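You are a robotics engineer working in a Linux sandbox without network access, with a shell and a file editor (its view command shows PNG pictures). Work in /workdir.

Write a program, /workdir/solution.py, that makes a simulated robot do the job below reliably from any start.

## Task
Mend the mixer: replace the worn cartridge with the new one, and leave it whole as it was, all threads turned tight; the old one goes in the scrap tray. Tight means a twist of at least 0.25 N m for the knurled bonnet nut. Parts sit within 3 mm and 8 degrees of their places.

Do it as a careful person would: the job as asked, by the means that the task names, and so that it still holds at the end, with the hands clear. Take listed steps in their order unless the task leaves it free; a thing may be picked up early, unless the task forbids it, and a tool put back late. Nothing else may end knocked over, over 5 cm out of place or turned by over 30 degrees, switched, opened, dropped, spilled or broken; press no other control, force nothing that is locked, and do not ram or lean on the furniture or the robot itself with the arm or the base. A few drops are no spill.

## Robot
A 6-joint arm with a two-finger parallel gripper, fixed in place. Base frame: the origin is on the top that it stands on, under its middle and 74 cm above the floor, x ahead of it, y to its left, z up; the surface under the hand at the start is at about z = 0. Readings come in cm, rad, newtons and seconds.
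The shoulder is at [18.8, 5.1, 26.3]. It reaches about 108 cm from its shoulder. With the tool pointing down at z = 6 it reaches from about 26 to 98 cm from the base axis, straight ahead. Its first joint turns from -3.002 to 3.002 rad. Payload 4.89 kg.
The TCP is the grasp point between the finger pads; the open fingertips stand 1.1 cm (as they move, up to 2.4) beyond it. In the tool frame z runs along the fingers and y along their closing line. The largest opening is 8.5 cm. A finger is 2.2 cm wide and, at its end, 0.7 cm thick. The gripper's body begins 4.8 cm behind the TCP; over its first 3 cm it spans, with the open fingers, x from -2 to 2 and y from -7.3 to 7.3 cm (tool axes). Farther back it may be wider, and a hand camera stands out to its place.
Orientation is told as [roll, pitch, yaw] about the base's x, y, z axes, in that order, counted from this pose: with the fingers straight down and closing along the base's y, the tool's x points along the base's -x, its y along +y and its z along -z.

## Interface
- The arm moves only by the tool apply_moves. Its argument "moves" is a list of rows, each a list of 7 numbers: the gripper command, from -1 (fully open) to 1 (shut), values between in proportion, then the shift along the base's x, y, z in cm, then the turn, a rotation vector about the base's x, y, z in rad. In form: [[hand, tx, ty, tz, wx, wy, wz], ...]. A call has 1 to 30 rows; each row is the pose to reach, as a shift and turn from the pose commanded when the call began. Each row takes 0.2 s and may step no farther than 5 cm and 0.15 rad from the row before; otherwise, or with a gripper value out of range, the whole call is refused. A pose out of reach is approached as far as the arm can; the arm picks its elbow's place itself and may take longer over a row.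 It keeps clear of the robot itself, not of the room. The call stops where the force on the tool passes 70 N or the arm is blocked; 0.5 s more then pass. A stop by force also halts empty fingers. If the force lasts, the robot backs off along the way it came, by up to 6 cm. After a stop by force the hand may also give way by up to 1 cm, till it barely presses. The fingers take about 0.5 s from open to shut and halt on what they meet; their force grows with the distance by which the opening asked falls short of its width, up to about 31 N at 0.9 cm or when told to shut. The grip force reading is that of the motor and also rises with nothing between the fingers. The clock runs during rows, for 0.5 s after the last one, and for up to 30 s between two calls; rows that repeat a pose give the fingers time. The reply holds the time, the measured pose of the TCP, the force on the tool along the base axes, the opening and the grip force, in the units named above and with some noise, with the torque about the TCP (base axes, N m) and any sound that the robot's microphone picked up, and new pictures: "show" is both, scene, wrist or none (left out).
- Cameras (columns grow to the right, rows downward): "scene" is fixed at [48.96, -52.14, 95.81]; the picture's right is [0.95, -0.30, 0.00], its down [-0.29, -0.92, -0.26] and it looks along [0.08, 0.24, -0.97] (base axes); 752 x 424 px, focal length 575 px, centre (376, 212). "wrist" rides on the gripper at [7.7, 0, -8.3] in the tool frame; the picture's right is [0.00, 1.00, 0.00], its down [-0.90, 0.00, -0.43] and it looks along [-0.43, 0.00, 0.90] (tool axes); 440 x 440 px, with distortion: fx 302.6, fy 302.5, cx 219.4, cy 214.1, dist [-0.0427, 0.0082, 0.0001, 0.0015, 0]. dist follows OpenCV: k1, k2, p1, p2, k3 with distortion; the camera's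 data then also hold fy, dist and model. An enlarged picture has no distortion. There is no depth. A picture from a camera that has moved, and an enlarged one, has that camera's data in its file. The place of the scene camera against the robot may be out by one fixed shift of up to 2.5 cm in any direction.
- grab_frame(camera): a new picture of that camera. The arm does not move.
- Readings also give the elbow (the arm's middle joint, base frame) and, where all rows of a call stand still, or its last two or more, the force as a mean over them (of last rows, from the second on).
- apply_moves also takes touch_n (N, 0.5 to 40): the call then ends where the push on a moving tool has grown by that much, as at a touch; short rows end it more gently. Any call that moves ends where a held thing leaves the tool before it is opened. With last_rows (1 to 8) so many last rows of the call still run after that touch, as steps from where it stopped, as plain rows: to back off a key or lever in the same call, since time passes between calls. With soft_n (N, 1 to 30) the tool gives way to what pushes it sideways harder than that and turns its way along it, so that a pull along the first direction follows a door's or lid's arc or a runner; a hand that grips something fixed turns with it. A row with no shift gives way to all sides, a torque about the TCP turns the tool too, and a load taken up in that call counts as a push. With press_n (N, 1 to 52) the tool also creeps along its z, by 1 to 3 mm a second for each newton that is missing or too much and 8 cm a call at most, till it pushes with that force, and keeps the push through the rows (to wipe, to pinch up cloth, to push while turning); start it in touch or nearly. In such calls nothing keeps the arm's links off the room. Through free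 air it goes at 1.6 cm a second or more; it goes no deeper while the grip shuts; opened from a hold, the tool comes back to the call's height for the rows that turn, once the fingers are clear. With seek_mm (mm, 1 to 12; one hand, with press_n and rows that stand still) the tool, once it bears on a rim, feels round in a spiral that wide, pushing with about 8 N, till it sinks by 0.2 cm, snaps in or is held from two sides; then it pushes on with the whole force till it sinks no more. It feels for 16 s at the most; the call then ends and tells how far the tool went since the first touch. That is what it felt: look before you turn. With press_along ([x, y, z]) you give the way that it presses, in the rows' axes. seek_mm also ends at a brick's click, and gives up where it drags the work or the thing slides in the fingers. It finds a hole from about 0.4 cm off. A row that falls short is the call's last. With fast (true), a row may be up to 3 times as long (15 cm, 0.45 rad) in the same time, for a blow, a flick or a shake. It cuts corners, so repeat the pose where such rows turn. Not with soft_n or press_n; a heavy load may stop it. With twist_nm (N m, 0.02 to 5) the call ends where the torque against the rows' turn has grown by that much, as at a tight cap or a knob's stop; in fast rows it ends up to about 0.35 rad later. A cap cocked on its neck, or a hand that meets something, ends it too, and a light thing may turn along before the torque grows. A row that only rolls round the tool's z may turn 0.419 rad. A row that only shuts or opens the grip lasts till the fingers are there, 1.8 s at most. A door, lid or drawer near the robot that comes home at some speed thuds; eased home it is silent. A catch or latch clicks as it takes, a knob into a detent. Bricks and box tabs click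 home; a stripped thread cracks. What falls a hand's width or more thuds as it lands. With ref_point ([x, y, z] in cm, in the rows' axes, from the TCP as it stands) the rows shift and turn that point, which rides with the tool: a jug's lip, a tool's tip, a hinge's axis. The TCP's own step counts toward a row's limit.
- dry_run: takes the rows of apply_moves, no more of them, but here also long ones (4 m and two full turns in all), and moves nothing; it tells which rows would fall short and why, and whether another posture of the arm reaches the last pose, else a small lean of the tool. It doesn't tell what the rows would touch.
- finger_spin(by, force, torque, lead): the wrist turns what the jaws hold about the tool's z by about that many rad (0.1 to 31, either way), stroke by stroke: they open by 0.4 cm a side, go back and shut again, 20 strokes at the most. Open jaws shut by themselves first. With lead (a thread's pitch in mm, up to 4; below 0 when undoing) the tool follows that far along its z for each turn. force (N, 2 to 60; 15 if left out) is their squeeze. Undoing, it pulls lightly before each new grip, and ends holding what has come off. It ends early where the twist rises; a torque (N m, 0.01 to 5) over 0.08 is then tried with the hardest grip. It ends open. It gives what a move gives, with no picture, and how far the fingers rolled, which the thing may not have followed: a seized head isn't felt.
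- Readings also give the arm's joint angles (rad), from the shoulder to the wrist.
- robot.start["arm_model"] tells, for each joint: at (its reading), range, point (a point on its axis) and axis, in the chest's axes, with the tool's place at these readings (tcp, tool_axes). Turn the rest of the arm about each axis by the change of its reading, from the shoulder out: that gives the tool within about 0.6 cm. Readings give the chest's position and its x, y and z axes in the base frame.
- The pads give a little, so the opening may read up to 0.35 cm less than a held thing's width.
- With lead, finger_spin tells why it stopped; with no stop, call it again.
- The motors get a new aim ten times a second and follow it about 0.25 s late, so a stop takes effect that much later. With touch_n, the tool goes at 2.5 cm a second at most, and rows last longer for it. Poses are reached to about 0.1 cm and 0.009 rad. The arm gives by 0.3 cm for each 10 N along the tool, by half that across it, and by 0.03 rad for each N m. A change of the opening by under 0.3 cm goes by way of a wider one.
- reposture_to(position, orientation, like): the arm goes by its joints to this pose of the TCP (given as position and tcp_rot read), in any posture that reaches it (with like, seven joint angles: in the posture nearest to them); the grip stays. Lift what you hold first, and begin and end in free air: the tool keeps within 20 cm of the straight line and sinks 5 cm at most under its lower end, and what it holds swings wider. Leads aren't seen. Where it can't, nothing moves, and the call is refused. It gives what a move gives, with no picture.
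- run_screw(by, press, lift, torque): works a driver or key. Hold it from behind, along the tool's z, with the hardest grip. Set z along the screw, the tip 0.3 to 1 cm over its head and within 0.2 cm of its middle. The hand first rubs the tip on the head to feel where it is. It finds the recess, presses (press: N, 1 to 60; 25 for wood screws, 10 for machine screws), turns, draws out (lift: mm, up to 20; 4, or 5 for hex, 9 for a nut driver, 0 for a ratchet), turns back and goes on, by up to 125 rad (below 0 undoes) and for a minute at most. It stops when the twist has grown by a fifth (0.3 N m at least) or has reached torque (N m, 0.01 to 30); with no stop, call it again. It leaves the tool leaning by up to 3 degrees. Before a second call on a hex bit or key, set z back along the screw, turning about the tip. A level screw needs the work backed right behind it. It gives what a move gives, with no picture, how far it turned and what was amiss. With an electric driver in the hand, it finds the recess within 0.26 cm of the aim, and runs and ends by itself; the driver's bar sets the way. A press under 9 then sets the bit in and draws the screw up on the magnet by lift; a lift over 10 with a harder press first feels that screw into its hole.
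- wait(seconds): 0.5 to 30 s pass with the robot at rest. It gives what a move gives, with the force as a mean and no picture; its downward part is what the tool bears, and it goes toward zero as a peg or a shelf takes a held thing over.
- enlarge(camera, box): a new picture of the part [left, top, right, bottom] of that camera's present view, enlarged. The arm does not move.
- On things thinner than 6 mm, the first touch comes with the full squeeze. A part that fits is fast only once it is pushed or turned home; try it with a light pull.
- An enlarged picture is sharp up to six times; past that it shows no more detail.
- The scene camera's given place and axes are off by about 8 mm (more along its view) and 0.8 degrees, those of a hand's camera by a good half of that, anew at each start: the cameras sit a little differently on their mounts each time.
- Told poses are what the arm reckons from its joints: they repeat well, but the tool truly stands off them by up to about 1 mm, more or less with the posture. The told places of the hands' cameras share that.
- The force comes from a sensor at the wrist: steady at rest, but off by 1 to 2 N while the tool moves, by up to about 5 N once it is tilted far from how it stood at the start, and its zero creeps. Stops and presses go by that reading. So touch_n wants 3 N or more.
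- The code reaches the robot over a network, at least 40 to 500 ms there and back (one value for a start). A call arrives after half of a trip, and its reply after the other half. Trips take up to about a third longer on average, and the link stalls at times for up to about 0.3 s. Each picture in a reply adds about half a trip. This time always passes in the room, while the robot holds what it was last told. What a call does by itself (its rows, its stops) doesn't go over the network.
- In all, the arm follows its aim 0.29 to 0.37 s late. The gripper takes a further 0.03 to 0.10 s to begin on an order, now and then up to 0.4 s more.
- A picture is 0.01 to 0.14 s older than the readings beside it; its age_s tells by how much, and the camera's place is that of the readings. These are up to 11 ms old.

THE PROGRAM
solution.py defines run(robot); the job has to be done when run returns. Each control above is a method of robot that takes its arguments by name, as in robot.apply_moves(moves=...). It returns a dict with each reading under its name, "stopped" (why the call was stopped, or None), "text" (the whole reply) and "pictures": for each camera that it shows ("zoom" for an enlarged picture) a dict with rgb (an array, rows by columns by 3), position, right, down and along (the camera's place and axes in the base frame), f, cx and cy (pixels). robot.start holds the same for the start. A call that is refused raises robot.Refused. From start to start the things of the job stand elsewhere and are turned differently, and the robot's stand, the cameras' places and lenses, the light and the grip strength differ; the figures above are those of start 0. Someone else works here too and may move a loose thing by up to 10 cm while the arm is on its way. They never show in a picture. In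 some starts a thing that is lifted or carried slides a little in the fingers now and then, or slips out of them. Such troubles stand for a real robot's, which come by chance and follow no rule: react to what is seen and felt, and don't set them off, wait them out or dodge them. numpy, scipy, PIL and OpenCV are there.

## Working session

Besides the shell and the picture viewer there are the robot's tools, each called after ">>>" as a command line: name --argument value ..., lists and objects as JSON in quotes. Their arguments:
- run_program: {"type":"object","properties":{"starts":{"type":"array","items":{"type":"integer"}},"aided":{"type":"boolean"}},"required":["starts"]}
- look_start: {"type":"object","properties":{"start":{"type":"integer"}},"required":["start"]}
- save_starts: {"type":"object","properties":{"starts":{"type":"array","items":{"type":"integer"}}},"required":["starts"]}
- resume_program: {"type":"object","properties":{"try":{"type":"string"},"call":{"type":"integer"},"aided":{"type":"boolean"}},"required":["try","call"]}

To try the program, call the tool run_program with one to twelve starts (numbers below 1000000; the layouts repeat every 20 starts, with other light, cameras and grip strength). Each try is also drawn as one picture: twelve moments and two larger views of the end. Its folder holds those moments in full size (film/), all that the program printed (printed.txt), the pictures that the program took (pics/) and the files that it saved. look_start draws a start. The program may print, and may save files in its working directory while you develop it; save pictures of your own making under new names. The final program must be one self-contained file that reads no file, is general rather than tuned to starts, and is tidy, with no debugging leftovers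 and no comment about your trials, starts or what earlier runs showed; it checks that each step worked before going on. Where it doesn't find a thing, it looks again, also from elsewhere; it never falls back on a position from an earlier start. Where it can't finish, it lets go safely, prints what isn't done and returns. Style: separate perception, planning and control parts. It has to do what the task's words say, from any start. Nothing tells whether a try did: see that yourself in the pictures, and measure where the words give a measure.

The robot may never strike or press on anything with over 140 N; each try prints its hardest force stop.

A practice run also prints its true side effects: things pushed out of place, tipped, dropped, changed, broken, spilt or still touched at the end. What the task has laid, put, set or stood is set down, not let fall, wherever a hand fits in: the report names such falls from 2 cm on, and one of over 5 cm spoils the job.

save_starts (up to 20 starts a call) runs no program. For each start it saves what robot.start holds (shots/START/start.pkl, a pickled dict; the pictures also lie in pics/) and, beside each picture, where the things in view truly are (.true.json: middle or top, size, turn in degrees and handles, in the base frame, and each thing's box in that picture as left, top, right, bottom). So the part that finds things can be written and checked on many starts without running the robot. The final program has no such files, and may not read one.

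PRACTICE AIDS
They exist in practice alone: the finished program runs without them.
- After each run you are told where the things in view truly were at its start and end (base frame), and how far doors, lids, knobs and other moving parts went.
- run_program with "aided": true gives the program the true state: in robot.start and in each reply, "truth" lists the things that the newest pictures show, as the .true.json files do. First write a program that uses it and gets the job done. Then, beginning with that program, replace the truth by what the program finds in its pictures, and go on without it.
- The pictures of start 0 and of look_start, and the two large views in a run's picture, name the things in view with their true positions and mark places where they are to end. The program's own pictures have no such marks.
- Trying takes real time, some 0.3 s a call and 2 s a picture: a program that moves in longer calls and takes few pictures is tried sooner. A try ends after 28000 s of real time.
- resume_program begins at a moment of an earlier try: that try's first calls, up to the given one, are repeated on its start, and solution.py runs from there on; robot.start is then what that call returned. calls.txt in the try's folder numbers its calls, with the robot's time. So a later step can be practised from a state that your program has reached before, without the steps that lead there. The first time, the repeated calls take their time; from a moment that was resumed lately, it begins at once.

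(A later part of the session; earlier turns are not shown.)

```bash
cd /workdir && cat src/a_head.py src/b_parts.py src/e_plan.py
```

```text
"""Replace the cartridge of a mixer tap.

The lever, the dome and the bonnet nut come off and are laid on free spots of the bench, the worn
cartridge goes in the scrap tray, the new one goes in with its lug in the slot, and the tap is built
up again. Lengths are in cm, angles in rad and forces in N, all in the robot's base frame.
"""
import functools
import itertools
import math
import re
from dataclasses import dataclass, replace

import cv2
import numpy as np
from scipy import ndimage, optimize, spatial
from scipy.spatial.transform import Rotation

TURN = 2 * math.pi
QUARTER = math.pi / 2
AHEAD, LEFT, UP = np.eye(3)


class Trouble(Exception):
    """A step cannot be done."""


class Setback(Exception):
    """A step went wrong and can be tried again."""


# ======================================================================================
# Geometry
# ======================================================================================

def wrap(angle):
    return (angle + math.pi) % TURN - math.pi


def heading(yaw):
    return np.array([math.cos(yaw), math.sin(yaw)])


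def bearing_of(vector):
    return math.atan2(vector[1], vector[0])


def at(xy, z):
    return np.array([xy[0], xy[1], z], float)


def apart(a, b):
    """The distance between two points as seen from above."""
    return math.hypot(a[0] - b[0], a[1] - b[1])


def unit(vectors):
    return vectors / np.maximum(np.linalg.norm(vectors, axis=-1, keepdims=True), 1e-9)


def turned(rotvec):
    return cv2.Rodrigues(np.asarray(rotvec, float))[0]


def spread(low, high, spacing):
    """Evenly spaced values between two bounds, half a step off each."""
    count = max(1, round(abs(high - low) / spacing))
    return low + (high - low) * (np.arange(count) + 0.5) / count


@dataclass(frozen=True, eq=False)
class Place:
    """A frame: its origin, and its axes as columns."""
    origin: np.ndarray
    axes: np.ndarray

    @staticmethod
    def upright(origin, yaw=0.0):
        return Place(np.asarray(origin, float), turned(yaw * UP))

    def __call__(self, points):
        return self.origin + np.asarray(points) @ self.axes.T

    def __matmul__(self, inner):
        return Place(self(inner.origin), self.axes @ inner.axes)

    @property
    def inverse(self):
        return Place(-self.origin @ self.axes, self.axes.T)

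    @property
    def yaw(self):
        return bearing_of(self.axes[:, 0])

    @property
    def slant(self):
        """How far its z axis is from pointing up."""
        return math.acos(np.clip(self.axes[2, 2], -1, 1))

    def shifted(self, shift):
        return Place(self.origin + shift, self.axes)

    def swung(self, rotvec, pivot):
        turn = turned(rotvec)
        return Place(pivot + turn @ (self.origin - pivot), turn @ self.axes)


FINGERS_DOWN = np.diag([-1.0, 1.0, -1.0])
FULL_OPENING = 8.5
PAD_HALF = 1.1
HAND_LENGTH = 24.0      # from the TCP back to the wrist's bend
CAMERA_POINT = np.array([7.7, 0.0, -8.3])


def fingertips(opening):
    """How far the fingertips stand beyond the TCP; they swing forward as they shut."""
    return math.sqrt(5.7 ** 2 - (opening / 2 - 0.6) ** 2) - 3.28


@dataclass(frozen=True, eq=False)
class Pose:
    """A pose of the hand. At yaw 0 its camera looks toward +x; a positive tilt raises the camera's side.

    The yaw is not wrapped: it also tells how the wrist is wound.
    """
    point: np.ndarray
    yaw: float
    tilt: float = 0.0

    @property
    def axes(self):
        return turned(self.yaw * UP) @ turned(self.tilt * LEFT) @ FINGERS_DOWN

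    @property
    def place(self):
        return Place(self.point, self.axes)

    def at_height(self, z):
        return replace(self, point=at(self.point, z))

    def shifted(self, shift):
        return replace(self, point=self.point + shift)

    def raised(self, dz):
        return self.shifted(dz * UP)

    def backed(self, distance):
        return self.shifted(-distance * self.axes[:, 2])

    def resembles(self, other):
        turn = math.hypot(wrap(self.yaw - other.yaw), self.tilt - other.tilt)
        return np.linalg.norm(self.point - other.point) < 1.5 and turn < 0.25

    def wound_near(self, yaw):
        return replace(self, yaw=yaw + wrap(self.yaw - yaw))

    def toward(self, other, share):
        return Pose(self.point + share * (other.point - self.point),
                    self.yaw + share * (other.yaw - self.yaw), self.tilt + share * (other.tilt - self.tilt))


# ======================================================================================
# The mixer and its parts
# ======================================================================================

SPACING = 0.2


class Lathe:
    """A solid of revolution. Its profile of (radius, height) runs out along the foot and up the outside."""

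    def __init__(self, colour, profile):
        self.colour = colour
        corners = np.array(profile, float)
        sides = np.roll(corners, -1, 0) - corners
        outward = unit(sides[:, ::-1] * [1, -1])
        self.creases, self.before, self.after = self._revolve(zip(corners, np.roll(outward, 1, 0), outward), SPACING)
        self.bands = np.array([(corner + share * side, normal) for corner, side, normal in zip(corners, sides, outward)
                               for share in spread(0, 1, SPACING / np.linalg.norm(side))])
        self.skin, self.normals = self._revolve(self.bands, 5 * SPACING)
        section = np.zeros((800, 800), np.uint8)
        cv2.fillPoly(section, [np.round(corners * 100 + [0, 50]).astype(np.int32)], 1)
        self.section = cv2.erode(section, np.ones((5, 5))).astype(bool)

    @staticmethod
    def _revolve(entries, spacing):
        """Carries each entry, a point of the profile with its normals, round the axis."""
        return np.swapaxes([[at(out * heading(angle), up) for out, up in entry] for entry in entries if entry[0][0] > 0
                            for angle in spread(0, TURN, spacing / entry[0][0])], 0, 1)

    def contains(self, points):
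        row, column = points[..., 2] * 100 + 50.5, np.hypot(points[..., 0], points[..., 1]) * 100 + 0.5
        return self.section[np.clip(row, 0, 799).astype(int), np.clip(column, 0, 799).astype(int)]

    def edges(self, eye):
        """Points and tangents of the sharp creases, and of the lines where the surface turns away from the eye."""
        sight = eye - self.creases
        rims = self.creases[((self.before * self.after).sum(1) < 0.85)
                            | ((sight * self.before).sum(1) * (sight * self.after).sum(1) < 0)]
        radius, z = self.bands[self.bands[:, 1, 0] > 0.99, 0].T
        away = max(math.hypot(eye[0], eye[1]), 1e-6)
        flanks = [at(r * heading(bearing_of(eye) + side * math.acos(r / away)), h)
                  for side in (1, -1) for r, h in zip(radius, z) if r < away]
        return np.vstack([rims, *flanks]), np.vstack([unit(np.cross(UP, rims))] + [UP] * len(flanks))


class Block:
    """A box between two corners, with its edges rounded by a radius."""

    def __init__(self, colour, low, high, rounding=0.0):
        self.colour, self.low, self.high, self.rounding = colour, np.array(low), np.array(high), rounding
        creases, skin = [], []
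        for axis, direction in enumerate(np.eye(3)):
            along = [spread(a, b, SPACING) if k == axis else (a, b) for k, (a, b) in enumerate(zip(low, high))]
            creases += [(point, direction, self._face(point, axis - 1), self._face(point, axis - 2))
                        for point in itertools.product(*along)]
            across = [(a, b) if k == axis else spread(a, b, min(0.5, (b - a) / 3))
                      for k, (a, b) in enumerate(zip(low, high))]
            skin += [(point, self._face(point, axis)) for point in itertools.product(*across)]
        self.creases, self.tangents, self.before, self.after = np.swapaxes(creases, 0, 1)
        self.skin, self.normals = np.swapaxes(skin, 0, 1)

    def _face(self, point, axis):
        return np.eye(3)[axis] * (1 if point[axis] == self.high[axis] else -1)

    def contains(self, points):
        inset = 0.02 + 0.45 * self.rounding
        return ((points > self.low + inset) & (points < self.high - inset)).all(-1)

    def edges(self, eye):
        """Points and tangents of the edges. A rounded one shows only where the surface turns away from the eye."""
        if not self.rounding:
            return self.creases, self.tangents
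        before, after = (((eye - self.creases) * face).sum(1, keepdims=True) for face in (self.before, self.after))
        grazing = unit(np.abs(after) * self.before + np.abs(before) * self.after)
        points = self.creases + self.rounding * (grazing - self.before - self.after)
        shown = (before * after < 0).ravel()
        return points[shown], self.tangents[shown]


@dataclass(eq=False)
class Part:
    """A part in its own frame: the origin in the middle of its foot, z along the mixer's axis, x toward the spout."""
    name: str
    solids: list
    seat: float             # the height of its foot in the whole mixer
    width: float            # its width where it is held when upright
    spare: float            # how much of it then stays below the fingertips
    waists: tuple           # the heights, with its widths there, at which it can be held when it has fallen over
    lying: tuple = (0,)     # the rolls about its axis, in degrees, at which it can lie on its side
    keyed: bool = False     # whether it fits at one yaw only

    def __post_init__(self):
        self.hull = np.vstack([points for solid in self.solids for points in (solid.creases[::2], solid.skin)])
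        self.height = self.hull[:, 2].max()
        self.middle = (self.hull.min(0) + self.hull.max(0)) / 2
        self.radius = np.linalg.norm(self.hull - self.middle, axis=1).max()

    def _in_sight(self, points, eye):
        rays = points[:, None] + unit(eye - points)[:, None] * np.arange(0.06, 5, 0.15)[:, None]
        return ~np.any([solid.contains(rays).any(1) for solid in self.solids], 0)

    def edges(self, eye):
        """The edges that show from a point: points and tangents."""
        points, tangents = (np.vstack(column) for column in zip(*(solid.edges(eye) for solid in self.solids)))
        seen = self._in_sight(points, eye)
        return points[seen], tangents[seen]

    def patches(self, eye, up):
        """The surface points that show from a point, by colour. Chrome that mirrors the bench is left out."""
        for solid in self.solids:
            sight = unit(eye - solid.skin)
            facing = (sight * solid.normals).sum(1)
            seen = facing > 0.25
            if solid.colour == "chrome":
                seen &= (2 * facing[:, None] * solid.normals - sight) @ up > 0.3
            yield solid.colour, solid.skin[seen][self._in_sight(solid.skin[seen], eye)]

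    def resting(self, axes, xy, floor=0.0):
        """Its place when it rests on a level, turned so, with its middle over a point."""
        return Place(at(xy[:2] - (axes @ self.middle)[:2], floor - (self.hull @ axes[2]).min()), axes)

    def attitudes(self):
        """The ways in which it can rest, each as its axes at all yaws."""
        yaws = np.arange(0, TURN, 0.6 / self.radius)
        flat = [np.eye(3)] + [turned(math.pi * AHEAD)] * int(self.height < self.width)
        lying = [turned(QUARTER * AHEAD) @ turned(math.radians(roll) * UP) for roll in self.lying]
        return ([[turned(yaw * UP) @ axes for yaw in (yaws if self.keyed else [0.0])] for axes in flat]
                + [[turned(yaw * UP) @ axes for yaw in yaws] for axes in lying])


def cartridge(body, top):
    return [Lathe(body, [(0, 0), (1.5, 0), (1.75, 0.3), (1.75, 3.14), (1.2, 3.2), (0, 3.2)]),
            Lathe(top, [(0, 3.2), (1.2, 3.2), (1.2, 4.7), (0, 4.7)]),
            Block(top, (-0.44, -0.44, 4.7), (0.44, 0.44, 6.53)),
            Block(top, (1.73, -0.27, 2.2), (2.03, 0.27, 3.1))]


BAR = Block("chrome", (1.4, -0.8, 1.7), (8.35, 0.8, 2.3), 0.15)
LEVER = Part("lever", [Lathe("chrome", [(0, 0), (1.893, 0), (1.893, 2.21), (1.594, 2.52), (0, 2.52)]), BAR],
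             seat=11.5, width=3.8, spare=0.25, waists=((0.3, 3.8),), lying=(-8, 188), keyed=True)
DOME = Part("dome", [Lathe("chrome", [(2.38, 0), (2.56, 0), (2.56, 1.55), (2.48, 1.92), (2.25, 2.2), (1.85, 2.4),
                                      (1.295, 2.45), (1.295, 2.33), (2.0, 2.1), (2.38, 1.6)])],
            seat=8.8, width=5.1, spare=0.25, waists=((0.7, 5.1),))
NUT = Part("nut", [Lathe("brass", [(2.05, 0), (2.305, 0), (2.305, 1.5), (1.25, 1.5), (1.25, 1.1), (2.05, 1.1)])],
           seat=8.9, width=4.6, spare=0.2, waists=((0.75, 4.6),))
WORN = Part("worn cartridge", cartridge("rust", "rust"),
            seat=6.8, width=2.4, spare=3.42, waists=((4.7, 2.4), (2.0, 3.5), (0.8, 3.5)), lying=(-45,))
NEW = Part("new cartridge", cartridge("blue", "white"),
           seat=6.8, width=0.9, spare=4.88, waists=WORN.waists, lying=(-45,), keyed=True)

DOTS = np.array([[0.8, -0.4, 2.53], [0.8, 0.4, 2.53]])      # the red and the blue one, on the lever
PLATE_HALF, PLATE_TOP = (4.2, 6.2), 0.3                     # along and across the spout
BODY_RADIUS, BODY_TOP = 2.7, 10.0
SPOUT_REACH, SPOUT_HALF, SPOUT_BOTTOM, SPOUT_TOP = 13.0, 1.1, 2.9, 7.1
SPOUT_AXIS = ((2.0, 0, 4.0), (10.0, 0, 5.7), (11.5, 0, 3.0))
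THREAD_LEAD, THREAD_TURNS = 0.15, 3.05
TRAY_HALF, TRAY_FLOOR, TRAY_TOP = (5.5, 4.5), 0.4, 2.5
BENCH_HUE = np.array([-0.24, -0.12])                        # log(R/G) and log(B/G) under white light


# ======================================================================================
# Planning
# ======================================================================================

FINGER_ROOM = 1.8       # how much wider than a part the fingers open round it
RETREAT = 5.0           # how far the hand draws back from a part that it has let go
LOOK_HEIGHT = 18.5
SURVEY_HEIGHT = 33.0
TALLEST = 27.0          # the height taken for whatever hides the bench and is not known


class Kinematics:
    """The arm's chain of joints, from the model that the robot tells."""

    def __init__(self, start):
        model = start["arm_model"]
        chest = Place(np.array(start["chest position"]), np.array(start["chest axes"]).T)
        self.zero, self.limits = np.array(model["at"]), np.array(model["range"])
        self.points, self.directions = chest(model["point"]), np.array(model["axis"]) @ chest.axes.T
        self.tool = chest @ Place(np.array(model["tcp"]), np.array(model["tool_axes"]).T)

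    def forward(self, joints):
        """The tool's place, and a point and the direction of every joint axis."""
        moved, points, directions = Place.upright(np.zeros(3)), [], []
        for angle, point, direction in zip(joints - self.zero, self.points, self.directions):
            points.append(moved(point))
            directions.append(moved.axes @ direction)
            moved = moved.swung(angle * directions[-1], points[-1])
        return moved @ self.tool, np.array(points), np.array(directions)
< truncated lines 350-530 >
... for ends in itertools.pairwise(SPOUT_AXIS)]))
        inside = np.where(np.isclose(self.known[index], SPOUT_TOP),
                          (spatial.cKDTree(spout).query(points)[0] < SPOUT_HALF) & (points[..., 2] > SPOUT_BOTTOM),
                          points[..., 2] + 0.7 < self.known[index]).sum(1)
        return inside.max() - inside[0]

    def route(self, end):
        """Two poses on the way to above a pose: as far up as the hand and its load need, and then across."""
        start, height = self.arm.pose, 0.0
        body = (hand_points(FULL_OPENING) if self.held is None
                else np.vstack([hand_points(4.0), self.held(self.part.hull)]))
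        for share in np.linspace(0, 1, 25):
            points = start.toward(end, share).at_height(0).place(body)
            height = max(height, (self.close[self.bench.grid.index(points)] - points[:, 2]).max())
        height += self.bench.headroom + (1.5 if self.held is None else 3.0)
        return start.at_height(max(height, start.point[2])), end.at_height(max(height, end.point[2]))

    def within_reach(self, pose):
        """Whether the arm gets to the pose and away again, and keeps its wrist off the bench and the mixer there."""
        reached = None if pose is None else self.arm.reach(pose)
        if reached is None:
            return False
        end, joints = reached
        corners = np.vstack([self.arm.kinematics.forward(joints)[1][3:-1], pose.backed(HAND_LENGTH).point])
        links = np.linspace(corners[:-1], corners[1:], 8).reshape(-1, 3)
        if (links[:, 2] < self.under_wrist[self.bench.grid.index(links)] + 7).any():
            return False
        lifted, across = self.route(end)
        way_in = [lifted.toward(across, share) for share in np.linspace(0, 1, 7)] + [end.raised(-0.8)]
        return self.arm.would_pass(way_in + [end.backed(RETREAT), end.backed(RETREAT).at_height(SURVEY_HEIGHT)])

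    def first_within_reach(self, options, poses=lambda option: [option]):
        """Of pairs (cost, option), the cheapest option whose poses are all within reach, or None."""
        ranked = sorted((entry for entry in options if entry[0] < math.inf), key=lambda entry: entry[0])
        return next((option for _, option in ranked if all(map(self.within_reach, poses(option)))), None)

    def ventures(self, pose):
        """Whether some of the hand is over ground that has not been seen, where a wall may stand."""
        return self.bench.beyond()[self.bench.grid.index(pose.place(hand_points(FULL_OPENING)))].max() > 3

    def lookouts(self, point):
        """Two poses over or beside a point, a quarter turn apart, from which the camera has a free sight of it."""
        options, inward = [], unit(self.bench.mixer.origin[:2] - point[:2])
        for aside, yaw in itertools.product((0, 5, 10), self.arm.pose.yaw + np.arange(-4, 4) * TURN / 8):
            poses = [Pose(at(point[:2] + aside * inward, LOOK_HEIGHT), yaw + turn) for turn in (0, QUARTER)]
            if any((point[:2] - pose.point[:2]) @ heading(pose.yaw) < -5 for pose in poses):
                continue
            sight = np.vstack([np.linspace(at(point, 3), pose.place(CAMERA_POINT), 20) for pose in poses])
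            hidden = (sight[:, 2] < widened(self.known, 5)[self.bench.grid.index(sight)]).sum()
            crowded = sum(self.crowding(pose, FULL_OPENING) for pose in poses)
            options.append((hidden + 0.3 * (crowded + aside) + 0.2 * abs(yaw - self.arm.pose.yaw), poses))
        return self.first_within_reach(options, lambda poses: poses)

    def grip_pose(self, place, yaw, tilt, spot, width):
        """The pose at which the pads take the part round a point of it, or as near to that as they may go."""
        axes, tip = Pose(place.origin, yaw, tilt).axes, fingertips(width)
        point = place(spot) - axes @ ((tip - 0.8) * UP)
        lowest = point[2] - tip * math.cos(tilt) - PAD_HALF * abs(math.sin(tilt))
        floor = place(self.part.hull)[:, 2].min() + (self.part.spare if place.slant < 0.5 else 0.25)
        return Pose(point + max(floor - lowest, 0) * UP, yaw, tilt)

    def _round_holds(self, place):
        """The yaws at which the fingers take the part across its axis, each with a point there and the width."""
        part = self.part
        if 0.5 < place.slant < math.pi - 0.5:
            yaws = bearing_of(place.axes[:, 2]) + np.array([0, math.pi])
        else:
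            yaws = place.yaw + np.arange(0, TURN, QUARTER if part is NEW else TURN / 16)
        waists = [(part.spare + 0.8, part.width)] if place.slant < 0.5 else part.waists
        return [(yaw, height * UP, width) for yaw in yaws for height, width in waists]

    def _flat_holds(self, place):
        """The same for two flat faces that stand on end: the part's foot and top, or those of the lever's bar."""
        faces = [(2, self.part.height / 2 * UP, self.part.height)]
        if self.part is LEVER:
            faces += [(axis, at((out, 0), BAR.skin[:, 2].mean()), BAR.high[axis] - BAR.low[axis])
                      for axis in (1, 2) for out in (4.5, 7.0)]
        return [(bearing_of(place.axes[:, axis]) + turn, spot, width) for axis, spot, width in faces
                if abs(place.axes[2, axis]) < 0.4 for turn in (QUARTER, -QUARTER)]

    def grip_options(self, place, holds, tilts):
        """The poses at which the part fits between the pads, each with its width there."""
        for (yaw, spot, width), tilt in itertools.product(holds, tilts):
            pose, boxes = self.grip_pose(place, yaw, tilt, spot, width), hand_boxes(width + 0.3)
            hull = (pose.place.inverse @ place)(self.part.hull)[:, None]
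            if not ((hull > boxes[:, 0] - 0.15 * AHEAD) & (hull < boxes[:, 1] + 0.15 * AHEAD)).all(-1).any():
                yield pose, width

    def way_out(self, grip, place):
        """The pose to which the gripped part is drawn so that no spout is over it, or None if it would be caught."""
        pose, load, options = grip.poses[-1], place(self.part.hull), []
        if not self.bench.under_spout(load):
            return pose
        hand = pose.place(hand_points(grip.width))
        hand = hand[hand[:, 2] < self.known.max()]
        for turn in np.arange(0, TURN, TURN / 24):
            way = at(heading(self.bench.mixer.yaw + turn), 0)
            distance = next(cm for cm in itertools.count(1) if not self.bench.under_spout(load + cm * way))
            shift = distance * way + 0.3 * UP
            swept = hand + np.linspace(0, shift, 10)[:, None]
            meets, grazes = ((swept[..., 2] < heights[self.bench.grid.index(swept)]).sum()
                             for heights in (self.known, self.solid))
            if meets <= 3 and self.snags(load, shift) <= 2:
                options.append((distance + 0.2 * grazes, pose.shifted(shift)))
        return min(options, key=lambda entry: entry[0])[1] if options else None

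    def _best_grip(self, options, place):
        """The cheapest grip that is within reach and leaves the part a way out."""
        return self.first_within_reach(options, lambda grip: dict.fromkeys([self.way_out(grip, place), *grip.poses]))

    def carrying_grip(self, place):
        """A grip from straight above that is fit for taking the part where it belongs, or None.

        A first grip across the final one centres the part in the hand, where there is room for it.
        """
        if place.slant > 0.1 and self.part is not WORN:
            return None
        options = []
        for pose, width in self.grip_options(place, self._round_holds(place), [0.0]):
            cost = self.crowding(pose, width + FINGER_ROOM) + 0.1 * abs(wrap(pose.yaw - self.arm.pose.yaw))
            if self.part is LEVER:
                cost += 3 * abs(math.sin(pose.yaw - place.yaw)) + 0.5 * abs(wrap(pose.yaw - place.yaw))
            if self.part is not WORN and self.arm.reach(self.fitting_pose(pose.place.inverse @ place)) is None:
                continue
            options.append((cost + 4, Grip((pose,), width)))
            for turn in (QUARTER, -QUARTER) if self.part in (NEW, NUT, DOME) else ():
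                across = replace(pose, yaw=pose.yaw + turn)
                options.append((cost + self.crowding(across, width + FINGER_ROOM)
                                + self.crowding(pose.toward(across, 0.5), width + FINGER_ROOM) / 2,
                                Grip((across, pose), width)))
        options = [(cost, grip) for cost, grip in options if cost < math.inf and self.arm.can_roll(grip.poses)]
        return self._best_grip(options, place)

    def righting_grip(self, place):
        """A grip by which the part can be stood on a free spot, or else laid there on its side; or None."""
        tilts, options = np.radians(np.arange(-40, 71, 10)), []

        def awkwardness(held, tilt):
            hand = Pose(np.zeros(3), 0.0, tilt).place
            after = hand @ held
            lowest = after(self.part.hull)[:, 2].min()
            poised = after(self.part.middle)[2] - lowest + 20 * max(lowest - hand(hand_points(4.0))[:, 2].min(), 0)
            askew = max(after.slant, 0.15) if after.slant < 0.45 else 2.4 + 3 * min(abs(after.slant - QUARTER), 0.25)
            return 10 * askew + poised + (tilt - 0.2) ** 2

        for pose, width in self.grip_options(place, self._round_holds(place) + self._flat_holds(place), tilts):
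            held = pose.place.inverse @ place
            cost, tilt_after = min((awkwardness(held, tilt) + (pose.tilt - 0.2) ** 2, tilt) for tilt in tilts)
            for lift, room in ((0.0, FINGER_ROOM), (0.5, FINGER_ROOM), (0.0, 0.7), (0.5, 0.7)):
                crowded = self.crowding(pose.raised(lift), width + room, snug=True)
                grip = Grip((pose.raised(lift),), width, room, tilt_after)
                options.append((cost + 2 * lift - 3 * room + crowded, grip))
        return self._best_grip(options, place)

    def _slides(self, place):
        """The ways to slide the part toward the open: how good each is, a point on the part's top, and the shift."""
        hull, body = place(self.part.hull), place(self.part.solids[0].skin.mean(0))
        free = np.maximum(self.known, self.bench.other) < 1
        room = np.minimum(ndimage.distance_transform_edt(free) * self.bench.grid.cell, 8)
        for angle, distance in itertools.product(spread(0, TURN, TURN / 16), (3.0, 6.0)):
            shift = at(distance * heading(angle), 0)
            before, after = room[self.bench.grid.index([body, body + shift])]
            for ahead in (0.0, 0.7, 1.4) if after > before + 1 and self.snags(hull, shift) <= 2 else ():
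                spot = body + ahead * unit(shift)
                top = hull[np.linalg.norm((hull - spot)[:, :2], axis=1) < 0.6, 2]
                if len(top):
                    yield after - 2 * ahead, at(spot, top.max()), shift

    def dragging_poses(self, place):
        """Two poses between which the shut fingers, pressed on the part, draw it toward the open; or None."""
        options = []
        for (merit, top, shift), yaw, tilt in itertools.product(self._slides(place), spread(0, TURN, TURN / 12),
                                                                (0.0, -0.4, 0.4, 0.8)):
            lowest_edge = Pose(top, yaw, tilt).axes @ [-np.sign(tilt) * PAD_HALF, 0, fingertips(0.0)]
            first = Pose(top - lowest_edge, yaw, tilt)
            crowded = max(self.crowding(first.shifted(share * shift), 0.0, snug=True) for share in (0, 0.2, 0.5, 1))
            options.append((crowded - 2 * merit + 4 * abs(tilt), (first, first.shifted(shift))))
        return self.first_within_reach(options, lambda poses: poses)

    def _setting_pose(self, xy, yaw, tilt, floor):
        """The pose at which the held part, or else a fingertip, just touches a level with its middle over a point."""
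        hand = Pose(np.zeros(3), yaw, tilt).place
        lowest = min((hand @ self.held)(self.part.hull)[:, 2].min(), hand(hand_points(4.0))[:, 2].min() - 0.05)
        return Pose(at(xy[:2] - (hand @ self.held)(self.part.middle)[:2], floor - lowest), yaw, tilt)

    def _setting_options(self, spots, tilt, floor):
        for (cost, xy), turn in itertools.product(spots, np.arange(-6, 6) * TURN / 12):
            pose = self._setting_pose(xy, self.arm.pose.yaw + turn, tilt, floor)
            opening = round(self.arm.width + FINGER_ROOM, 1)
            crowded = (self.crowding(pose.raised(0.2), opening, self.held, snug=True)
                       + self.crowding(pose.backed(RETREAT), FULL_OPENING))
            yield cost + 0.3 * abs(turn) + crowded, pose

    def parking_pose(self, tilt):
        """A pose that puts the held part on a roomy spot of the bench, not far from the mixer; or None."""
        grid = self.bench.grid
        to_known = ndimage.distance_transform_edt((self.known == 0) & ~self.bench.shunned) * grid.cell
        to_other = ndimage.distance_transform_edt(self.bench.other == 0) * grid.cell
        from_mixer, from_arm = grid.distance(self.bench.mixer.origin), grid.distance(self.arm.kinematics.points[0])
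        room = self.part.radius + 1.5
        cost = (np.maximum(room + 3.5 - to_known, 0) + 0.6 * np.maximum(13 - to_other, 0)
                + np.maximum(14 - from_mixer, 0) + 0.15 * from_mixer + 0.05 * grid.distance(self.arm.pose.point)
                + 0.5 * np.maximum(np.abs(from_arm - 58) - 18, 0))
        cost[(to_known < room) | (to_other < room)] = math.inf
        spots = []
        while len(spots) < 18 and cost.min() < math.inf:
            merit, xy = grid.peak(-cost)
            spots.append((-merit, xy))
            cost[grid.distance(xy) < 5] = math.inf

        def with_next_grips(pose):
            place = pose.place @ self.held
            over = at(place(self.part.height / 2 * UP), pose.point[2])
            return [pose] + [Pose(over, pose.yaw + turn) for turn in (0.0, math.pi) if tilt or place.slant > 0.5]

        return self.first_within_reach(self._setting_options(spots, tilt, 0.0), with_next_grips)

    def scrapping_pose(self):
        """A pose that puts the held part in the tray, or None."""
        spots = [(0.5 * math.hypot(x, 2 * y), self.bench.tray((x, y, 0))) for x in (0, -2, 2) for y in (0, -1, 1)]
        return self.first_within_reach(self._setting_options(spots, level_tilt(self.held), TRAY_FLOOR))

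    def fitting_pose(self, held):
        """The pose at which the held part is in its seat."""
        tilt = level_tilt(held)
        yaw = self.bench.mixer.yaw
        if self.part is not NUT:
            yaw -= (Pose(np.zeros(3), 0.0, tilt).place @ held).yaw
        hand = Pose(np.zeros(3), yaw, tilt)
        return replace(hand, point=self.bench.seat(self.part).origin - hand.place(held.origin))


def level_tilt(held):
    """The hand's tilt that makes up for a small swing of the held part between the pads."""
    tilt = math.atan2(held.axes[0, 2], -held.axes[2, 2])
    return tilt if 0.025 < abs(tilt) < 0.5 else 0.0
```

```bash
cd /workdir && cat src/f_control.py; cat dev/probe.py
```

```text
# ======================================================================================
# Control
# ======================================================================================

FELL_SHORT = "it fell short"


class Arm:
    """Moves the hand to poses in the base frame, and keeps the latest readings."""

    def __init__(self, robot):
        self.robot = robot
        self.kinematics = Kinematics(robot.start)
        self.grip = -1.0
        self.sounds = []
        self._read(robot.start)
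        self._adopt_measured(0.0)

    def _read(self, reply):
        self.angles = reply["tcp_rot"]
        self.hand = Place(np.array(reply["position"], float),
                          Rotation.from_euler("xyz", self.angles).as_matrix() @ FINGERS_DOWN)
        self.joints = np.array(reply["joint angles"], float)
        self.twist, self.width = reply["moment"][2], reply["width"]
        self.stopped = reply["stopped"] or (FELL_SHORT if "out of reach" in reply["text"] else "")
        self.sounds += re.findall(r"[a-z]+", str(reply.get("heard") or ""))

    def _adopt_measured(self, yaw):
        """After a stop the robot aims at where it is; the yaw tells roughly how the wrist is wound."""
        self.aim = self.hand
        tilt = self.angles[1] if abs(self.angles[1]) > 0.02 else 0.0
        self.pose = Pose(self.hand.origin, self.angles[2], tilt).wound_near(yaw)

    def _row(self, start, end, share=1.0):
        turn = Rotation.from_matrix(end.axes @ start.axes.T).as_rotvec()
        return [float(v) for v in (self.grip, *(share * (end.origin - start.origin)), *(share * turn))]

    def _send(self, poses, **options):
        """One call through the poses. The robot's own aim is tracked, since rows are relative to it."""
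        start, end = self.pose, poses[-1]
        self._straighten(max(0.148 - math.hypot(poses[0].yaw - start.yaw, poses[0].tilt - start.tilt), 0.008))
        self._read(self.robot.apply_moves(moves=[self._row(self.aim, pose.place) for pose in poses], **options))
        way = end.point - start.point
        if not self.stopped and np.linalg.norm(end.point - self.hand.origin) > 1.0:
            self.stopped = FELL_SHORT
        if "row's line" in self.stopped and way @ way > 1e-4:
            end = start.toward(end, (self.hand.origin - start.point) @ way / (way @ way))
        elif self.stopped or "press_n" in options:
            self._adopt_measured((start.yaw + end.yaw) / 2)
            return
        self.pose, self.aim = end, end.place

    def _straighten(self, allowed):
        """Takes out a lean that a stop has left, if it is more than a move can take out as it begins."""
        lean = math.hypot(*self._row(self.aim, self.pose.place)[4:])
        if lean > allowed:
            shares = np.linspace(0, 1, math.ceil(lean / 0.1) + 1)[1:]
            self._read(self.robot.apply_moves(moves=[self._row(self.aim, self.pose.place, share) for share in shares]))
            self.aim = self.pose.place

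    def reach(self, pose):
        return self.kinematics.reach(self.joints, self.pose, pose)

    def can_roll(self, poses):
        """Whether the wrist, once at the first pose, can turn on to the last."""
        reached = self.reach(poses[0])
        low, high = self.kinematics.limits[-1]
        return reached is not None and low + 0.15 < reached[1][-1] + poses[0].yaw - poses[-1].yaw < high - 0.15

    def would_pass(self, poses):
        """Asks the robot whether it gets through the poses; it also knows where it would meet itself."""
        rows = [self._row(self.aim, pose.place) for pose in poses]
        for row, pose in zip(rows, poses):
            turn = pose.yaw - self.pose.yaw
            if abs(turn) > 2 and row[6] * turn < 0:     # the wrist takes the long way round
                row[4:] = [value * (1 - TURN / math.hypot(*row[4:])) for value in row[4:]]
        reply = self.robot.dry_run(moves=rows)
        if "every row is in reach" not in reply["text"]: print("dry", pose.point.round(1), round(pose.yaw - self.pose.yaw, 2), round(pose.tilt, 2), reply["text"])  #DEV
        return "every row is in reach" in reply["text"]

    def glide(self, end, step=3.0, turn=0.14, rest=0, **options):
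        """Goes straight to the pose, with its yaw as it is wound. Tells whether it arrived."""
        start = self.pose
        angle = math.hypot(end.yaw - start.yaw, end.tilt - start.tilt)
        count = math.ceil(max(np.linalg.norm(end.point - start.point) / step, angle / turn, 1))
        poses = [start.toward(end, (k + 1) / count) for k in range(count)] + [end] * rest
        per_call = min(30, int(3.0 / max(angle / count, 0.01)))
        for first in range(0, len(poses), per_call):
            self._send(poses[first:first + per_call], **options)
            if self.stopped:
                return False
        return True

    def roll(self, yaw):
        """Turns the empty, upright hand on the spot, at the wrist's own pace."""
        return self.glide(replace(self.pose, yaw=yaw), turn=0.38)

    def settle(self):
        """Takes out the last fraction of a millimetre between the hand, in free air, and its pose."""
        for _ in range(3):
            row = self._row(self.hand, self.pose.place, 0.7)
            if math.hypot(*row[1:3]) < 0.02 and math.hypot(*row[4:]) < 0.004:
                return
            self._read(self.robot.apply_moves(moves=[row]))

    def seek(self, reach_mm):
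        """Feels round in a spiral, pressing lightly, till what the hand holds sinks."""
        self._read(self.robot.apply_moves(moves=[[self.grip, 0, 0, 0, 0, 0, 0]] * 2, press_n=5, seek_mm=reach_mm))
        self._adopt_measured(self.pose.yaw)

    def preset(self, opening):
        """Sets the opening that the fingers take during the next move."""
        self.grip = float(np.clip(1 - 2 * opening / FULL_OPENING, -1, 1))

    def fingers(self, opening):
        self.preset(opening)
        self._send([self.pose])

    def squeeze(self, width):
        """Touches a thing of that width, then grips it with the whole force.

        Round a ring the fingers are told to shut no farther than that takes, so that they spare what is inside it.
        """
        self.fingers(width)
        self.fingers(width - 1.4 if width > 3 else 0.0)

    @property
    def empty(self):
        """Whether the fingers have shut as far as they were told."""
        return self.width < (1 - self.grip) * FULL_OPENING / 2 + 0.4

    def pause(self, seconds=0.5):
        self._read(self.robot.wait(seconds=seconds))

    def wrist_range(self):
        """The lowest and the highest yaw that the upright hand can take on this spot."""
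        low, high = self.kinematics.limits[-1]
        middle = self.pose.yaw + self.joints[-1]
        return middle - high + 0.2, middle - low - 0.2


class Eyes:
    """Takes pictures, and applies what is known of the hand's camera to them."""

    def __init__(self, robot, arm):
        self.robot, self.arm = robot, arm
        self.first = View(robot.start["pictures"]["wrist"])
        self.on_hand = arm.hand.inverse @ self.first.told
        self.mount, self.cast = np.zeros(6), None

    def _view(self, picture):
        return View(picture, self.cast).remount(self.mount).hide_fingers(self.arm.hand, self.arm.width)

    def scene(self):
        return View(self.robot.grab_frame(camera="scene")["pictures"]["scene"])

    def wide(self):
        return self._view(self.robot.grab_frame(camera="wrist")["pictures"]["wrist"])

    def close_up(self, point, radius):
        """An enlarged view of what lies within the radius of a point."""
        camera = self.arm.hand @ self.on_hand @ Place(self.mount[:3], turned(self.mount[3:]))
        local, size = camera.inverse(point), self.first.size
        half = min(size.min() // 2, round(self.first.focal[0] * radius / local[2]))
        middle = np.clip(np.round(self.first.middle + self.first.focal * local[:2] / local[2]), half, size - half)
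        box = [int(v) for v in (*(middle - half), *(middle + half))]
        return self._view(self.robot.enlarge(camera="wrist", box=box)["pictures"]["zoom"])


def run(robot):
    w=robot.wait(seconds=0.5); print(w['position'],w['tcp_rot'],w['joint angles'],'arm_model' in robot.start)
    H=Place(np.array(w['position']),Rotation.from_euler('xyz',w['tcp_rot']).as_matrix()@FINGERS_DOWN)
    def row(p): return [-1.0,*map(float,p.point-H.origin),*map(float,Rotation.from_matrix(p.axes@H.axes.T).as_rotvec())]
    for yaw in np.radians([-118,-28,62,152]):
        for tilt in (0.0,):
            ps=[Pose(np.array([12.2,-24.0,z]),yaw,tilt) for z in (18.5,6.5,12.3,18,21,24,27,30,33)]
            print(round(math.degrees(yaw)),robot.dry_run(moves=[row(p) for p in ps])['text'][:200])
```

```bash
cd /workdir && sed -n 1,420p src/g_job.py
```

```text
class Hand:
    """Takes the hand about the bench, and grips, watches and lets go of parts."""

    def __init__(self, arm, eyes, bench):
        self.arm, self.eyes, self.bench = arm, eyes, bench
        self.part = self.held = None        # the part in the fingers, and its place in the tool frame

    def planner(self, part=None):
        return Planner(self.bench, self.arm, part or self.part, self.held)

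    @property
    def load(self):
        """The place of the held part in the base frame."""
        return self.arm.hand @ self.held

    def hold(self, part, held):
        self.part, self.held = part, held
        self.arm.sounds.clear()

    def _part_with(self):
        self.bench.places[self.part] = self.load
        self.part = self.held = None

    def check_load(self):
        """Looks at the held part and takes note of any slide. Tells whether it was recognised."""
        if self.arm.empty:
            self._part_with()
            raise Setback("it slipped out of the fingers")
        view = self.eyes.close_up(self.load(self.part.height / 2 * UP), 4.5)
        sighting = find_held(self.part, self.load, view, self.arm.hand)
        dbg("held", self.part, sighting, [view], self.arm.hand)  #DEV
        if sighting.sure:
            self.held = self.arm.hand.inverse @ sighting.place
        return sighting.sure

    def try_move(self, pose, **options):
        """Goes straight to the pose, and tells whether it arrived."""
        width = self.arm.width
        arrived = self.arm.glide(pose, **options)
        alarm = "left the tool" in self.arm.stopped
        if self.part and (alarm or "thud" in self.arm.sounds or self.arm.empty or self.arm.width < width - 0.3):
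            self.arm.pause(1.5)
            self.arm.sounds.clear()
            self.check_load()
            return self.try_move(pose, **options) if alarm else arrived
        return arrived

    def move(self, pose, **options):
        if not self.try_move(pose, **options):
            if self.arm.stopped != FELL_SHORT:
                self.bench.headroom = min(self.bench.headroom + 3, 6)
            raise Setback(f"the arm did not arrive ({self.arm.stopped})")

    def travel(self, pose):
        """Goes up as far as needed, and across to above the pose. Gives the pose as the wrist is then wound."""
        reached = self.arm.reach(pose)
        if reached is None:
            raise Setback("a pose is out of the arm's reach")
        planner = self.planner()
        lifted, across = planner.route(reached[0])
        if lifted.point[2] > self.arm.pose.point[2]:
            self.move(lifted, step=2.0)
        if planner.ventures(across):
            print("ventures", across.point.round(1))  #DEV
            self.move(across, step=1.5, touch_n=10)
        else:
            self.move(across)
        return reached[0]

    def grasp(self, grip):
        """Lowers the open fingers round a part and shuts them, at each of the grip's poses."""
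        opening = grip.width + grip.room
        self.arm.preset(opening)
        first = self.travel(grip.poses[0])
        if not any(self.try_move(first, step=0.4, touch_n=push) or self.arm.hand.origin[2] < first.point[2] + 0.4
                   for push in (6, 4)):
            raise Setback("the fingers met something on their way down")
        for pose in grip.poses:
            if pose is not grip.poses[0]:
                self.arm.fingers(opening)
                self.arm.roll(first.yaw + pose.yaw - grip.poses[0].yaw)
            self.arm.settle()
            self.arm.squeeze(grip.width)
            if abs(self.arm.width - grip.width) > 0.3:
                width = self.arm.width
                self.arm.fingers(opening)
                raise Setback(f"the fingers shut to {width:.1f} cm and not to {grip.width:.1f} cm")

    def drag(self, first, last):
        """Presses the shut fingertips lightly on a part, and draws it along the bench."""
        self.arm.preset(0.0)
        pose = self.travel(first)
        self.try_move(pose.raised(1.0), step=0.4, touch_n=6)
        self.try_move(pose.raised(-0.6), step=0.1, touch_n=3.5)
        print("drag from", (self.arm.pose.point - first.point).round(2), round(first.tilt, 1))  #DEV
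        self.try_move(self.arm.pose.raised(-0.25), step=0.1)
        self.try_move(self.arm.pose.shifted(last.point - first.point), step=0.2, touch_n=15)
        print("drag to", (self.arm.pose.point - last.point).round(2), self.arm.stopped)  #DEV
        self.move(self.arm.pose.backed(RETREAT), step=1.0)

    def release(self):
        """Opens the fingers and draws them back off the part."""
        self._part_with()
        self.arm.fingers(self.arm.width + FINGER_ROOM)
        self.move(self.arm.pose.backed(RETREAT), step=1.0)

    def set_down(self, pose):
        """From above the pose, lowers the held part till it bears and lets go. Tells whether the way was free."""
        before = self.load(self.part.hull)[:, 2].min()
        recognised = self.check_load()
        pose = pose.raised(before - self.load(self.part.hull)[:, 2].min())
        if recognised and self.arm.pose.point[2] > pose.point[2] + 5:
            self.move(pose.raised(4.0), step=1.5)
        if self.try_move(pose.raised(1.2), step=0.5, touch_n=5):
            self.try_move(pose.raised(-0.6), step=0.1, touch_n=3.5)
        elif recognised and self.check_load() and self.load(self.part.hull)[:, 2].min() > 1.5:
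            return False
        self.release()
        return True


def survey_poses(arm, middle):
    """Poses from which the hand's camera sees the mixer and the bench from four sides."""
    yaws = np.mean(arm.wrist_range()) + QUARTER * np.array([1.5, 0.5, -0.5, -1.5])
    return [Pose(at(middle - 4 * heading(yaw), SURVEY_HEIGHT), yaw) for yaw in yaws]


def fly(arm, pose):
    """Takes the hand to a pose high over everything, before the bench is known. Tells whether it arrived."""
    arm.glide(arm.pose.at_height(max(arm.pose.point[2], SURVEY_HEIGHT)))
    reached = arm.reach(pose)
    return reached is not None and arm.glide(reached[0])


def mixer_guesses(arm, eyes):
    """Points where the mixer may be: first as seen from the start, then from other poses."""
    grid = Grid((35, 0), 75, 0.5)
    for bearing in (None, -0.7, 0.0, -1.4, 0.7, 1.4):
        if bearing is None or fly(arm, Pose(at(55 * heading(bearing), 42), bearing, 0.3)):
            found = [find_plate(view, grid, spread(0, math.pi, 0.1)) for view in (eyes.scene(), eyes.wide())]
            yield from (middle for score, middle, _ in sorted(found, key=lambda entry: -entry[0]) if score > 0.04)


def study_mixer(arm, eyes, guess):
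    """Looks at the mixer from all round and calibrates the camera on it. Gives its place and a survey, or None."""
    if not fly(arm, Pose(at(guess, SURVEY_HEIGHT), arm.pose.yaw)):
        return None
    score, middle, yaw = find_plate(eyes.wide(), Grid(guess, 25, 0.4), spread(0, math.pi, 0.07))
    if score < 0.08:
        return None
    survey, close_ups = [], []
    for pose in survey_poses(arm, middle):
        if arm.glide(pose):
            survey.append((pose, eyes.wide()))
            close_ups.append(eyes.close_up(at(middle, 3), 8.5))
    if not arm.glide(Pose(at(middle, LOOK_HEIGHT), arm.pose.yaw), step=2.0):
        return None
    for pose, _ in reversed(survey):
        if arm.roll(pose.yaw):
            close_ups.append(eyes.close_up(at(middle, 5), 8.5))
    fitted = calibrate(close_ups, middle, yaw)
    if fitted is None:
        return None
    mixer, eyes.mount = fitted
    eyes.cast = np.median([view.cast for _, view in survey], 0)
    print("mixer", mixer.origin.round(2), round(math.degrees(mixer.yaw), 1))  #DEV
    return mixer, [(pose, view.remount(eyes.mount).hide_fingers(pose.place, arm.width)) for pose, view in survey]


class Scout:
    """Finds things by taking the hand's camera to where they may be."""

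    def __init__(self, hand, survey):
        self.hand, self.arm, self.eyes, self.bench = hand, hand.arm, hand.eyes, hand.bench
        self.poses, self.views = zip(*survey)
        for view in self.views:
            self.bench.carve(view)
        tray = find_tray(self.views, self.bench.grid)
        if tray is not None:
            self.bench.note_tray(tray)

    def _go(self, pose):
        if self.hand.part is None:
            self.arm.preset(FULL_OPENING)
        self.hand.travel(pose)

    def glance(self):
        """A wide view from where the hand is."""
        view = self.eyes.wide()
        if self.hand.part is not None:
            view.hide(self.hand.load(self.hand.part.hull))
        self.bench.carve(view)
        return view

    def _tour(self):
        """New views from the poses of the first survey."""
        views = []
        for pose in self.poses:
            self._go(pose)
            views.append(self.glance())
        return views

    def wide_tour(self):
        """Views from straight above, round the mixer as far as the bench and the arm allow."""
        hub, views = Pose(self.bench.mixer((SURVEY_HEIGHT + 5) * UP), self.poses[1].yaw, 0.3), []
        for angle in spread(0, TURN, TURN / 6):
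            self._go(hub)
            planner = self.hand.planner()
            poses = (replace(hub, point=hub.point + at(out * heading(angle), 0)) for out in (22, 15, 8))
            self._go(next((pose for pose in poses if not planner.ventures(pose) and planner.within_reach(pose)), hub))
            views.append(self.glance())
        self._go(hub)
        return views

    def _close_ups(self, poses, point, radius):
        """Views of a point from poses that differ by their yaw alone."""
        self._go(poses[0])
        views = [self.eyes.close_up(point, radius)]
        reached = self.arm.reach(replace(self.arm.pose, yaw=poses[1].yaw))
        if reached is not None and self.arm.roll(reached[0].yaw):
            views.append(self.eyes.close_up(point, radius))
        return views

    def on_mixer(self, part):
        """The part's place if it is on the mixer, or None."""
        side = math.copysign(QUARTER, wrap(self.arm.pose.yaw - self.bench.mixer.yaw))
        poses = [Pose(at(self.bench.mixer.origin, LOOK_HEIGHT), self.bench.mixer.yaw + turn) for turn in (side, -side)]
        views = self._close_ups(poses, self.bench.seat(part)(part.height * UP), 4.5)
        sighting = find_on_mixer(part, views, self.bench.mixer)
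        dbg("mixer", part, sighting, views)  #DEV
        return sighting.place if sighting.sure else None

    def near(self, part, spot):
        """The part's place if it rests near the spot, or None."""
        poses = self.hand.planner().lookouts(spot)
        if poses is None:
            return None
        views = [view.hide_mixer(self.bench.mixer)
                 for view in self._close_ups(poses, at(spot, part.height / 2), part.radius + 3.5)]
        sighting = find_resting(part, views, spot, 3.0)
        if sighting.edges < 0.62 and min(sighting.colour, sighting.surroundings) > 0.5:
            sighting = find_propped(part, views, sighting)
        dbg("rest", part, sighting, views)  #DEV
        possible = apart(sighting.place(part.middle), self.bench.mixer.origin) > BODY_RADIUS
        return settled(part, sighting.place) if sighting.sure and possible else None

    def _spots(self, part):
        """Points where the part may lie; more of the bench is searched as they run out."""
        bench = self.bench
        if part in bench.places:
            yield bench.places.pop(part)(part.middle)
        else:
            yield from itertools.islice(likely_spots(part, self.views, self.views, bench.grid, bench.ruled_out()), 1)
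        yield from likely_spots(part, self._tour(), self.views, bench.grid, bench.ruled_out())
        views = self.wide_tour()
        yield from likely_spots(part, views, [], bench.grid, bench.ruled_out() | (widened(bench.known(part), 3) > 0))

    def find(self, part):
        """Finds the part wherever it is, and notes its place."""
        last = self.bench.places.get(part)
        place = self.on_mixer(part) if last and self.bench.on_mixer(last, within=8.0) else None
        place = place or next(filter(None, (self.near(part, spot) for spot in self._spots(part))), None)
        place = place or self.on_mixer(part)
        if place is None:
            raise Trouble(f"the {part.name} is nowhere to be seen")
        if last and not part.keyed and place.slant < 0.06:
            place = Place.upright(place.origin, last.yaw)
        self.bench.note(part, place)
        return place

    def find_tray(self):
        """Looks at the tray where it was, else all over the bench, and notes its place."""
        for search in (self._tour, self.wide_tour, list):
            if self.bench.tray is not None:
                self._go(Pose(at(self.bench.tray.origin, LOOK_HEIGHT), self.arm.pose.yaw))
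                tray = find_tray([self.glance()], Grid(self.bench.tray.origin, 20, 0.25))
                if tray is not None:
                    self.bench.note_tray(tray)
                    return
            views = search()
            self.bench.tray = find_tray(views, self.bench.grid) if views else None
        raise Trouble("the scrap tray is nowhere to be seen")


class Fitter:
    """Does the steps of the job, each with its checks."""

    ATTEMPTS = 6
    TIGHT = 0.35    # N m, with a margin over the 0.25 that is asked

    def __init__(self, hand, scout):
        self.hand, self.scout, self.arm, self.bench = hand, scout, hand.arm, hand.bench
        self.untouched = set(self.bench.places)

    def bring(self, part, deliver):
        """Fetches the part and delivers it, beginning again after each setback."""
        for _ in range(self.ATTEMPTS):
            try:
                if self.hand.part is None:
                    self.fetch(part)
                deliver(self, part)
                return
            except (Setback, self.arm.robot.Refused) as setback:
                print(f"Setback with the {part.name}: {setback}.")
        raise Trouble(f"too many setbacks with the {part.name}")

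    def plan(self, part, question, *details):
        """Asks the planner. Where it finds no way, more of the bench is looked at and it is asked again."""
        answer = question(self.hand.planner(part), *details)
        if answer is None:
            self.scout.wide_tour()
            answer = question(self.hand.planner(part), *details)
        return answer

    def fetch(self, part):
        """Ends with the part in the hand, held from above.

        One that has fallen over is stood up first; one that is hemmed in, or was missed twice, is drawn into the open.
        """
        for _ in range(10):
            place = self.bench.places[part] if part in self.untouched else self.scout.find(part)
            self.untouched.discard(part)
            if self.bench.on_mixer(place) and place.slant < 0.35:
                self.take_off(part, place)
                return
            tries = sum(apart(pose.point, place(part.middle)) < part.radius for pose in self.bench.tried)
            if tries % 3 == 2 and self.coax(part, place):
                continue
            grip = self.hand.planner(part).carrying_grip(place)
            if grip is not None:
                self.pick_up(part, place, grip)
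                return
            grip = self.plan(part, Planner.righting_grip, place)
            if grip is not None:
                print("righting", round(math.degrees(place.slant)), grip.poses[0].point.round(1), np.degrees([grip.poses[0].yaw, grip.poses[0].tilt, grip.tilt_after]).round(), round(grip.width, 1))  #DEV
                self.bench.shunned[self.bench.grid.index(place.origin)] |= place.slant < 0.1
                self.pick_up(part, place, grip)
                self.park(part, grip.tilt_after)
            elif not self.coax(part, place):
                raise Trouble(f"the {part.name} lies where the hand cannot get at it")
        raise Trouble(f"the {part.name} cannot be stood up in the open")

    def coax(self, part, place):
        """Draws a part that is hemmed in toward the open. Tells whether there was a way to."""
        poses = self.hand.planner(part).dragging_poses(place)
        if poses is not None:
            self.bench.tried.append(poses[0])
            self.hand.drag(*poses)
            self.bench.places[part] = place.shifted((poses[1].point - poses[0].point) / 2)
        return poses is not None

    def pick_up(self, part, place, grip):
        """Takes the part off the bench."""
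        way_out = self.hand.planner(part).way_out(grip, place)
        self.bench.tried.append(grip.poses[0])
        self.hand.grasp(grip)
        self.hand.hold(part, grip.poses[-1].place.inverse @ place)
        if way_out is not grip.poses[-1]:
            print("way out", (way_out.point - self.arm.pose.point).round(1))  #DEV
            if not self.hand.try_move(way_out.wound_near(self.arm.pose.yaw), step=0.4, touch_n=8):
                self.hand.release()
                raise Setback("it is caught under the spout")
        self.bench.tried.pop()
        self.hand.move(self.arm.pose.raised(1.5), step=0.5)

    def take_off(self, part, place):
        """Takes the part off the mixer."""
        place = Place.upright(place.origin, place.yaw if part.keyed else self.bench.mixer.yaw)
        pose = self.hand.planner(part).grip_pose(place, place.yaw, 0.0, np.zeros(3), part.width)
        self.hand.grasp(Grip((pose,), part.width))
        if part is NUT:
            self.unscrew()
        self.hand.hold(part, pose.place.inverse @ place)
        self.hand.move(self.arm.pose.raised(3.5), step=0.4)
        self.hand.check_load()

    def park(self, part, tilt=None):
        """Sets the held part down on a spot of the bench that is seen to be free."""
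        for looks_left in (3, 2, 1, 0):
            pose = self.plan(part, Planner.parking_pose, level_tilt(self.hand.held) if tilt is None else tilt)
            if pose is None:
                raise Trouble(f"there is no free spot for the {part.name}")
            pose = self.hand.travel(pose)
            footprint = (pose.place @ self.hand.held)(part.middle + 1.3 * (part.hull - part.middle))
            blind = abs(pose.tilt) > 0.3 or self.arm.pose.point[2] < pose.point[2] + 6
            if (blind or not looks_left or is_bare(self.scout.glance(), footprint)) and self.hand.set_down(pose):
                return
            print("spot refused", pose.point.round(1))  #DEV
            self.bench.shunned[self.bench.grid.index(footprint)] = True
        raise Trouble(f"there is no free spot for the {part.name}")

    def scrap(self, part):
        """Sets the held part down in the tray."""
        self.scout.find_tray()
        self.hand.check_load()
        pose = self.hand.planner().scrapping_pose()
        if pose is None:
            raise Trouble("the hand cannot get at the scrap tray")
        if not self.hand.set_down(self.hand.travel(pose)):
            raise Setback("it met something over the tray")
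        self.scout.find_tray()
        seen = self.scout.near(part, self.bench.places[part](part.middle))
        if seen is not None:
            self.bench.note(part, seen)
        if not self.bench.in_tray(part):
            raise Setback("it is not in the tray")

    def fit(self, part):
        """Puts the held part in its seat, and looks whether it sits there."""
        self.hand.travel(self.hand.planner().fitting_pose(self.hand.held))
        self.hand.check_load()
        if not self.insert(part):
            self.hand.move(self.arm.pose.raised(3.5), step=0.4)
            self.park(part)
            raise Setback("it did not go into its seat")
        screwed = part is not NUT or self.screw_on()
        self.hand.release()
        place = self.scout.on_mixer(part)
```

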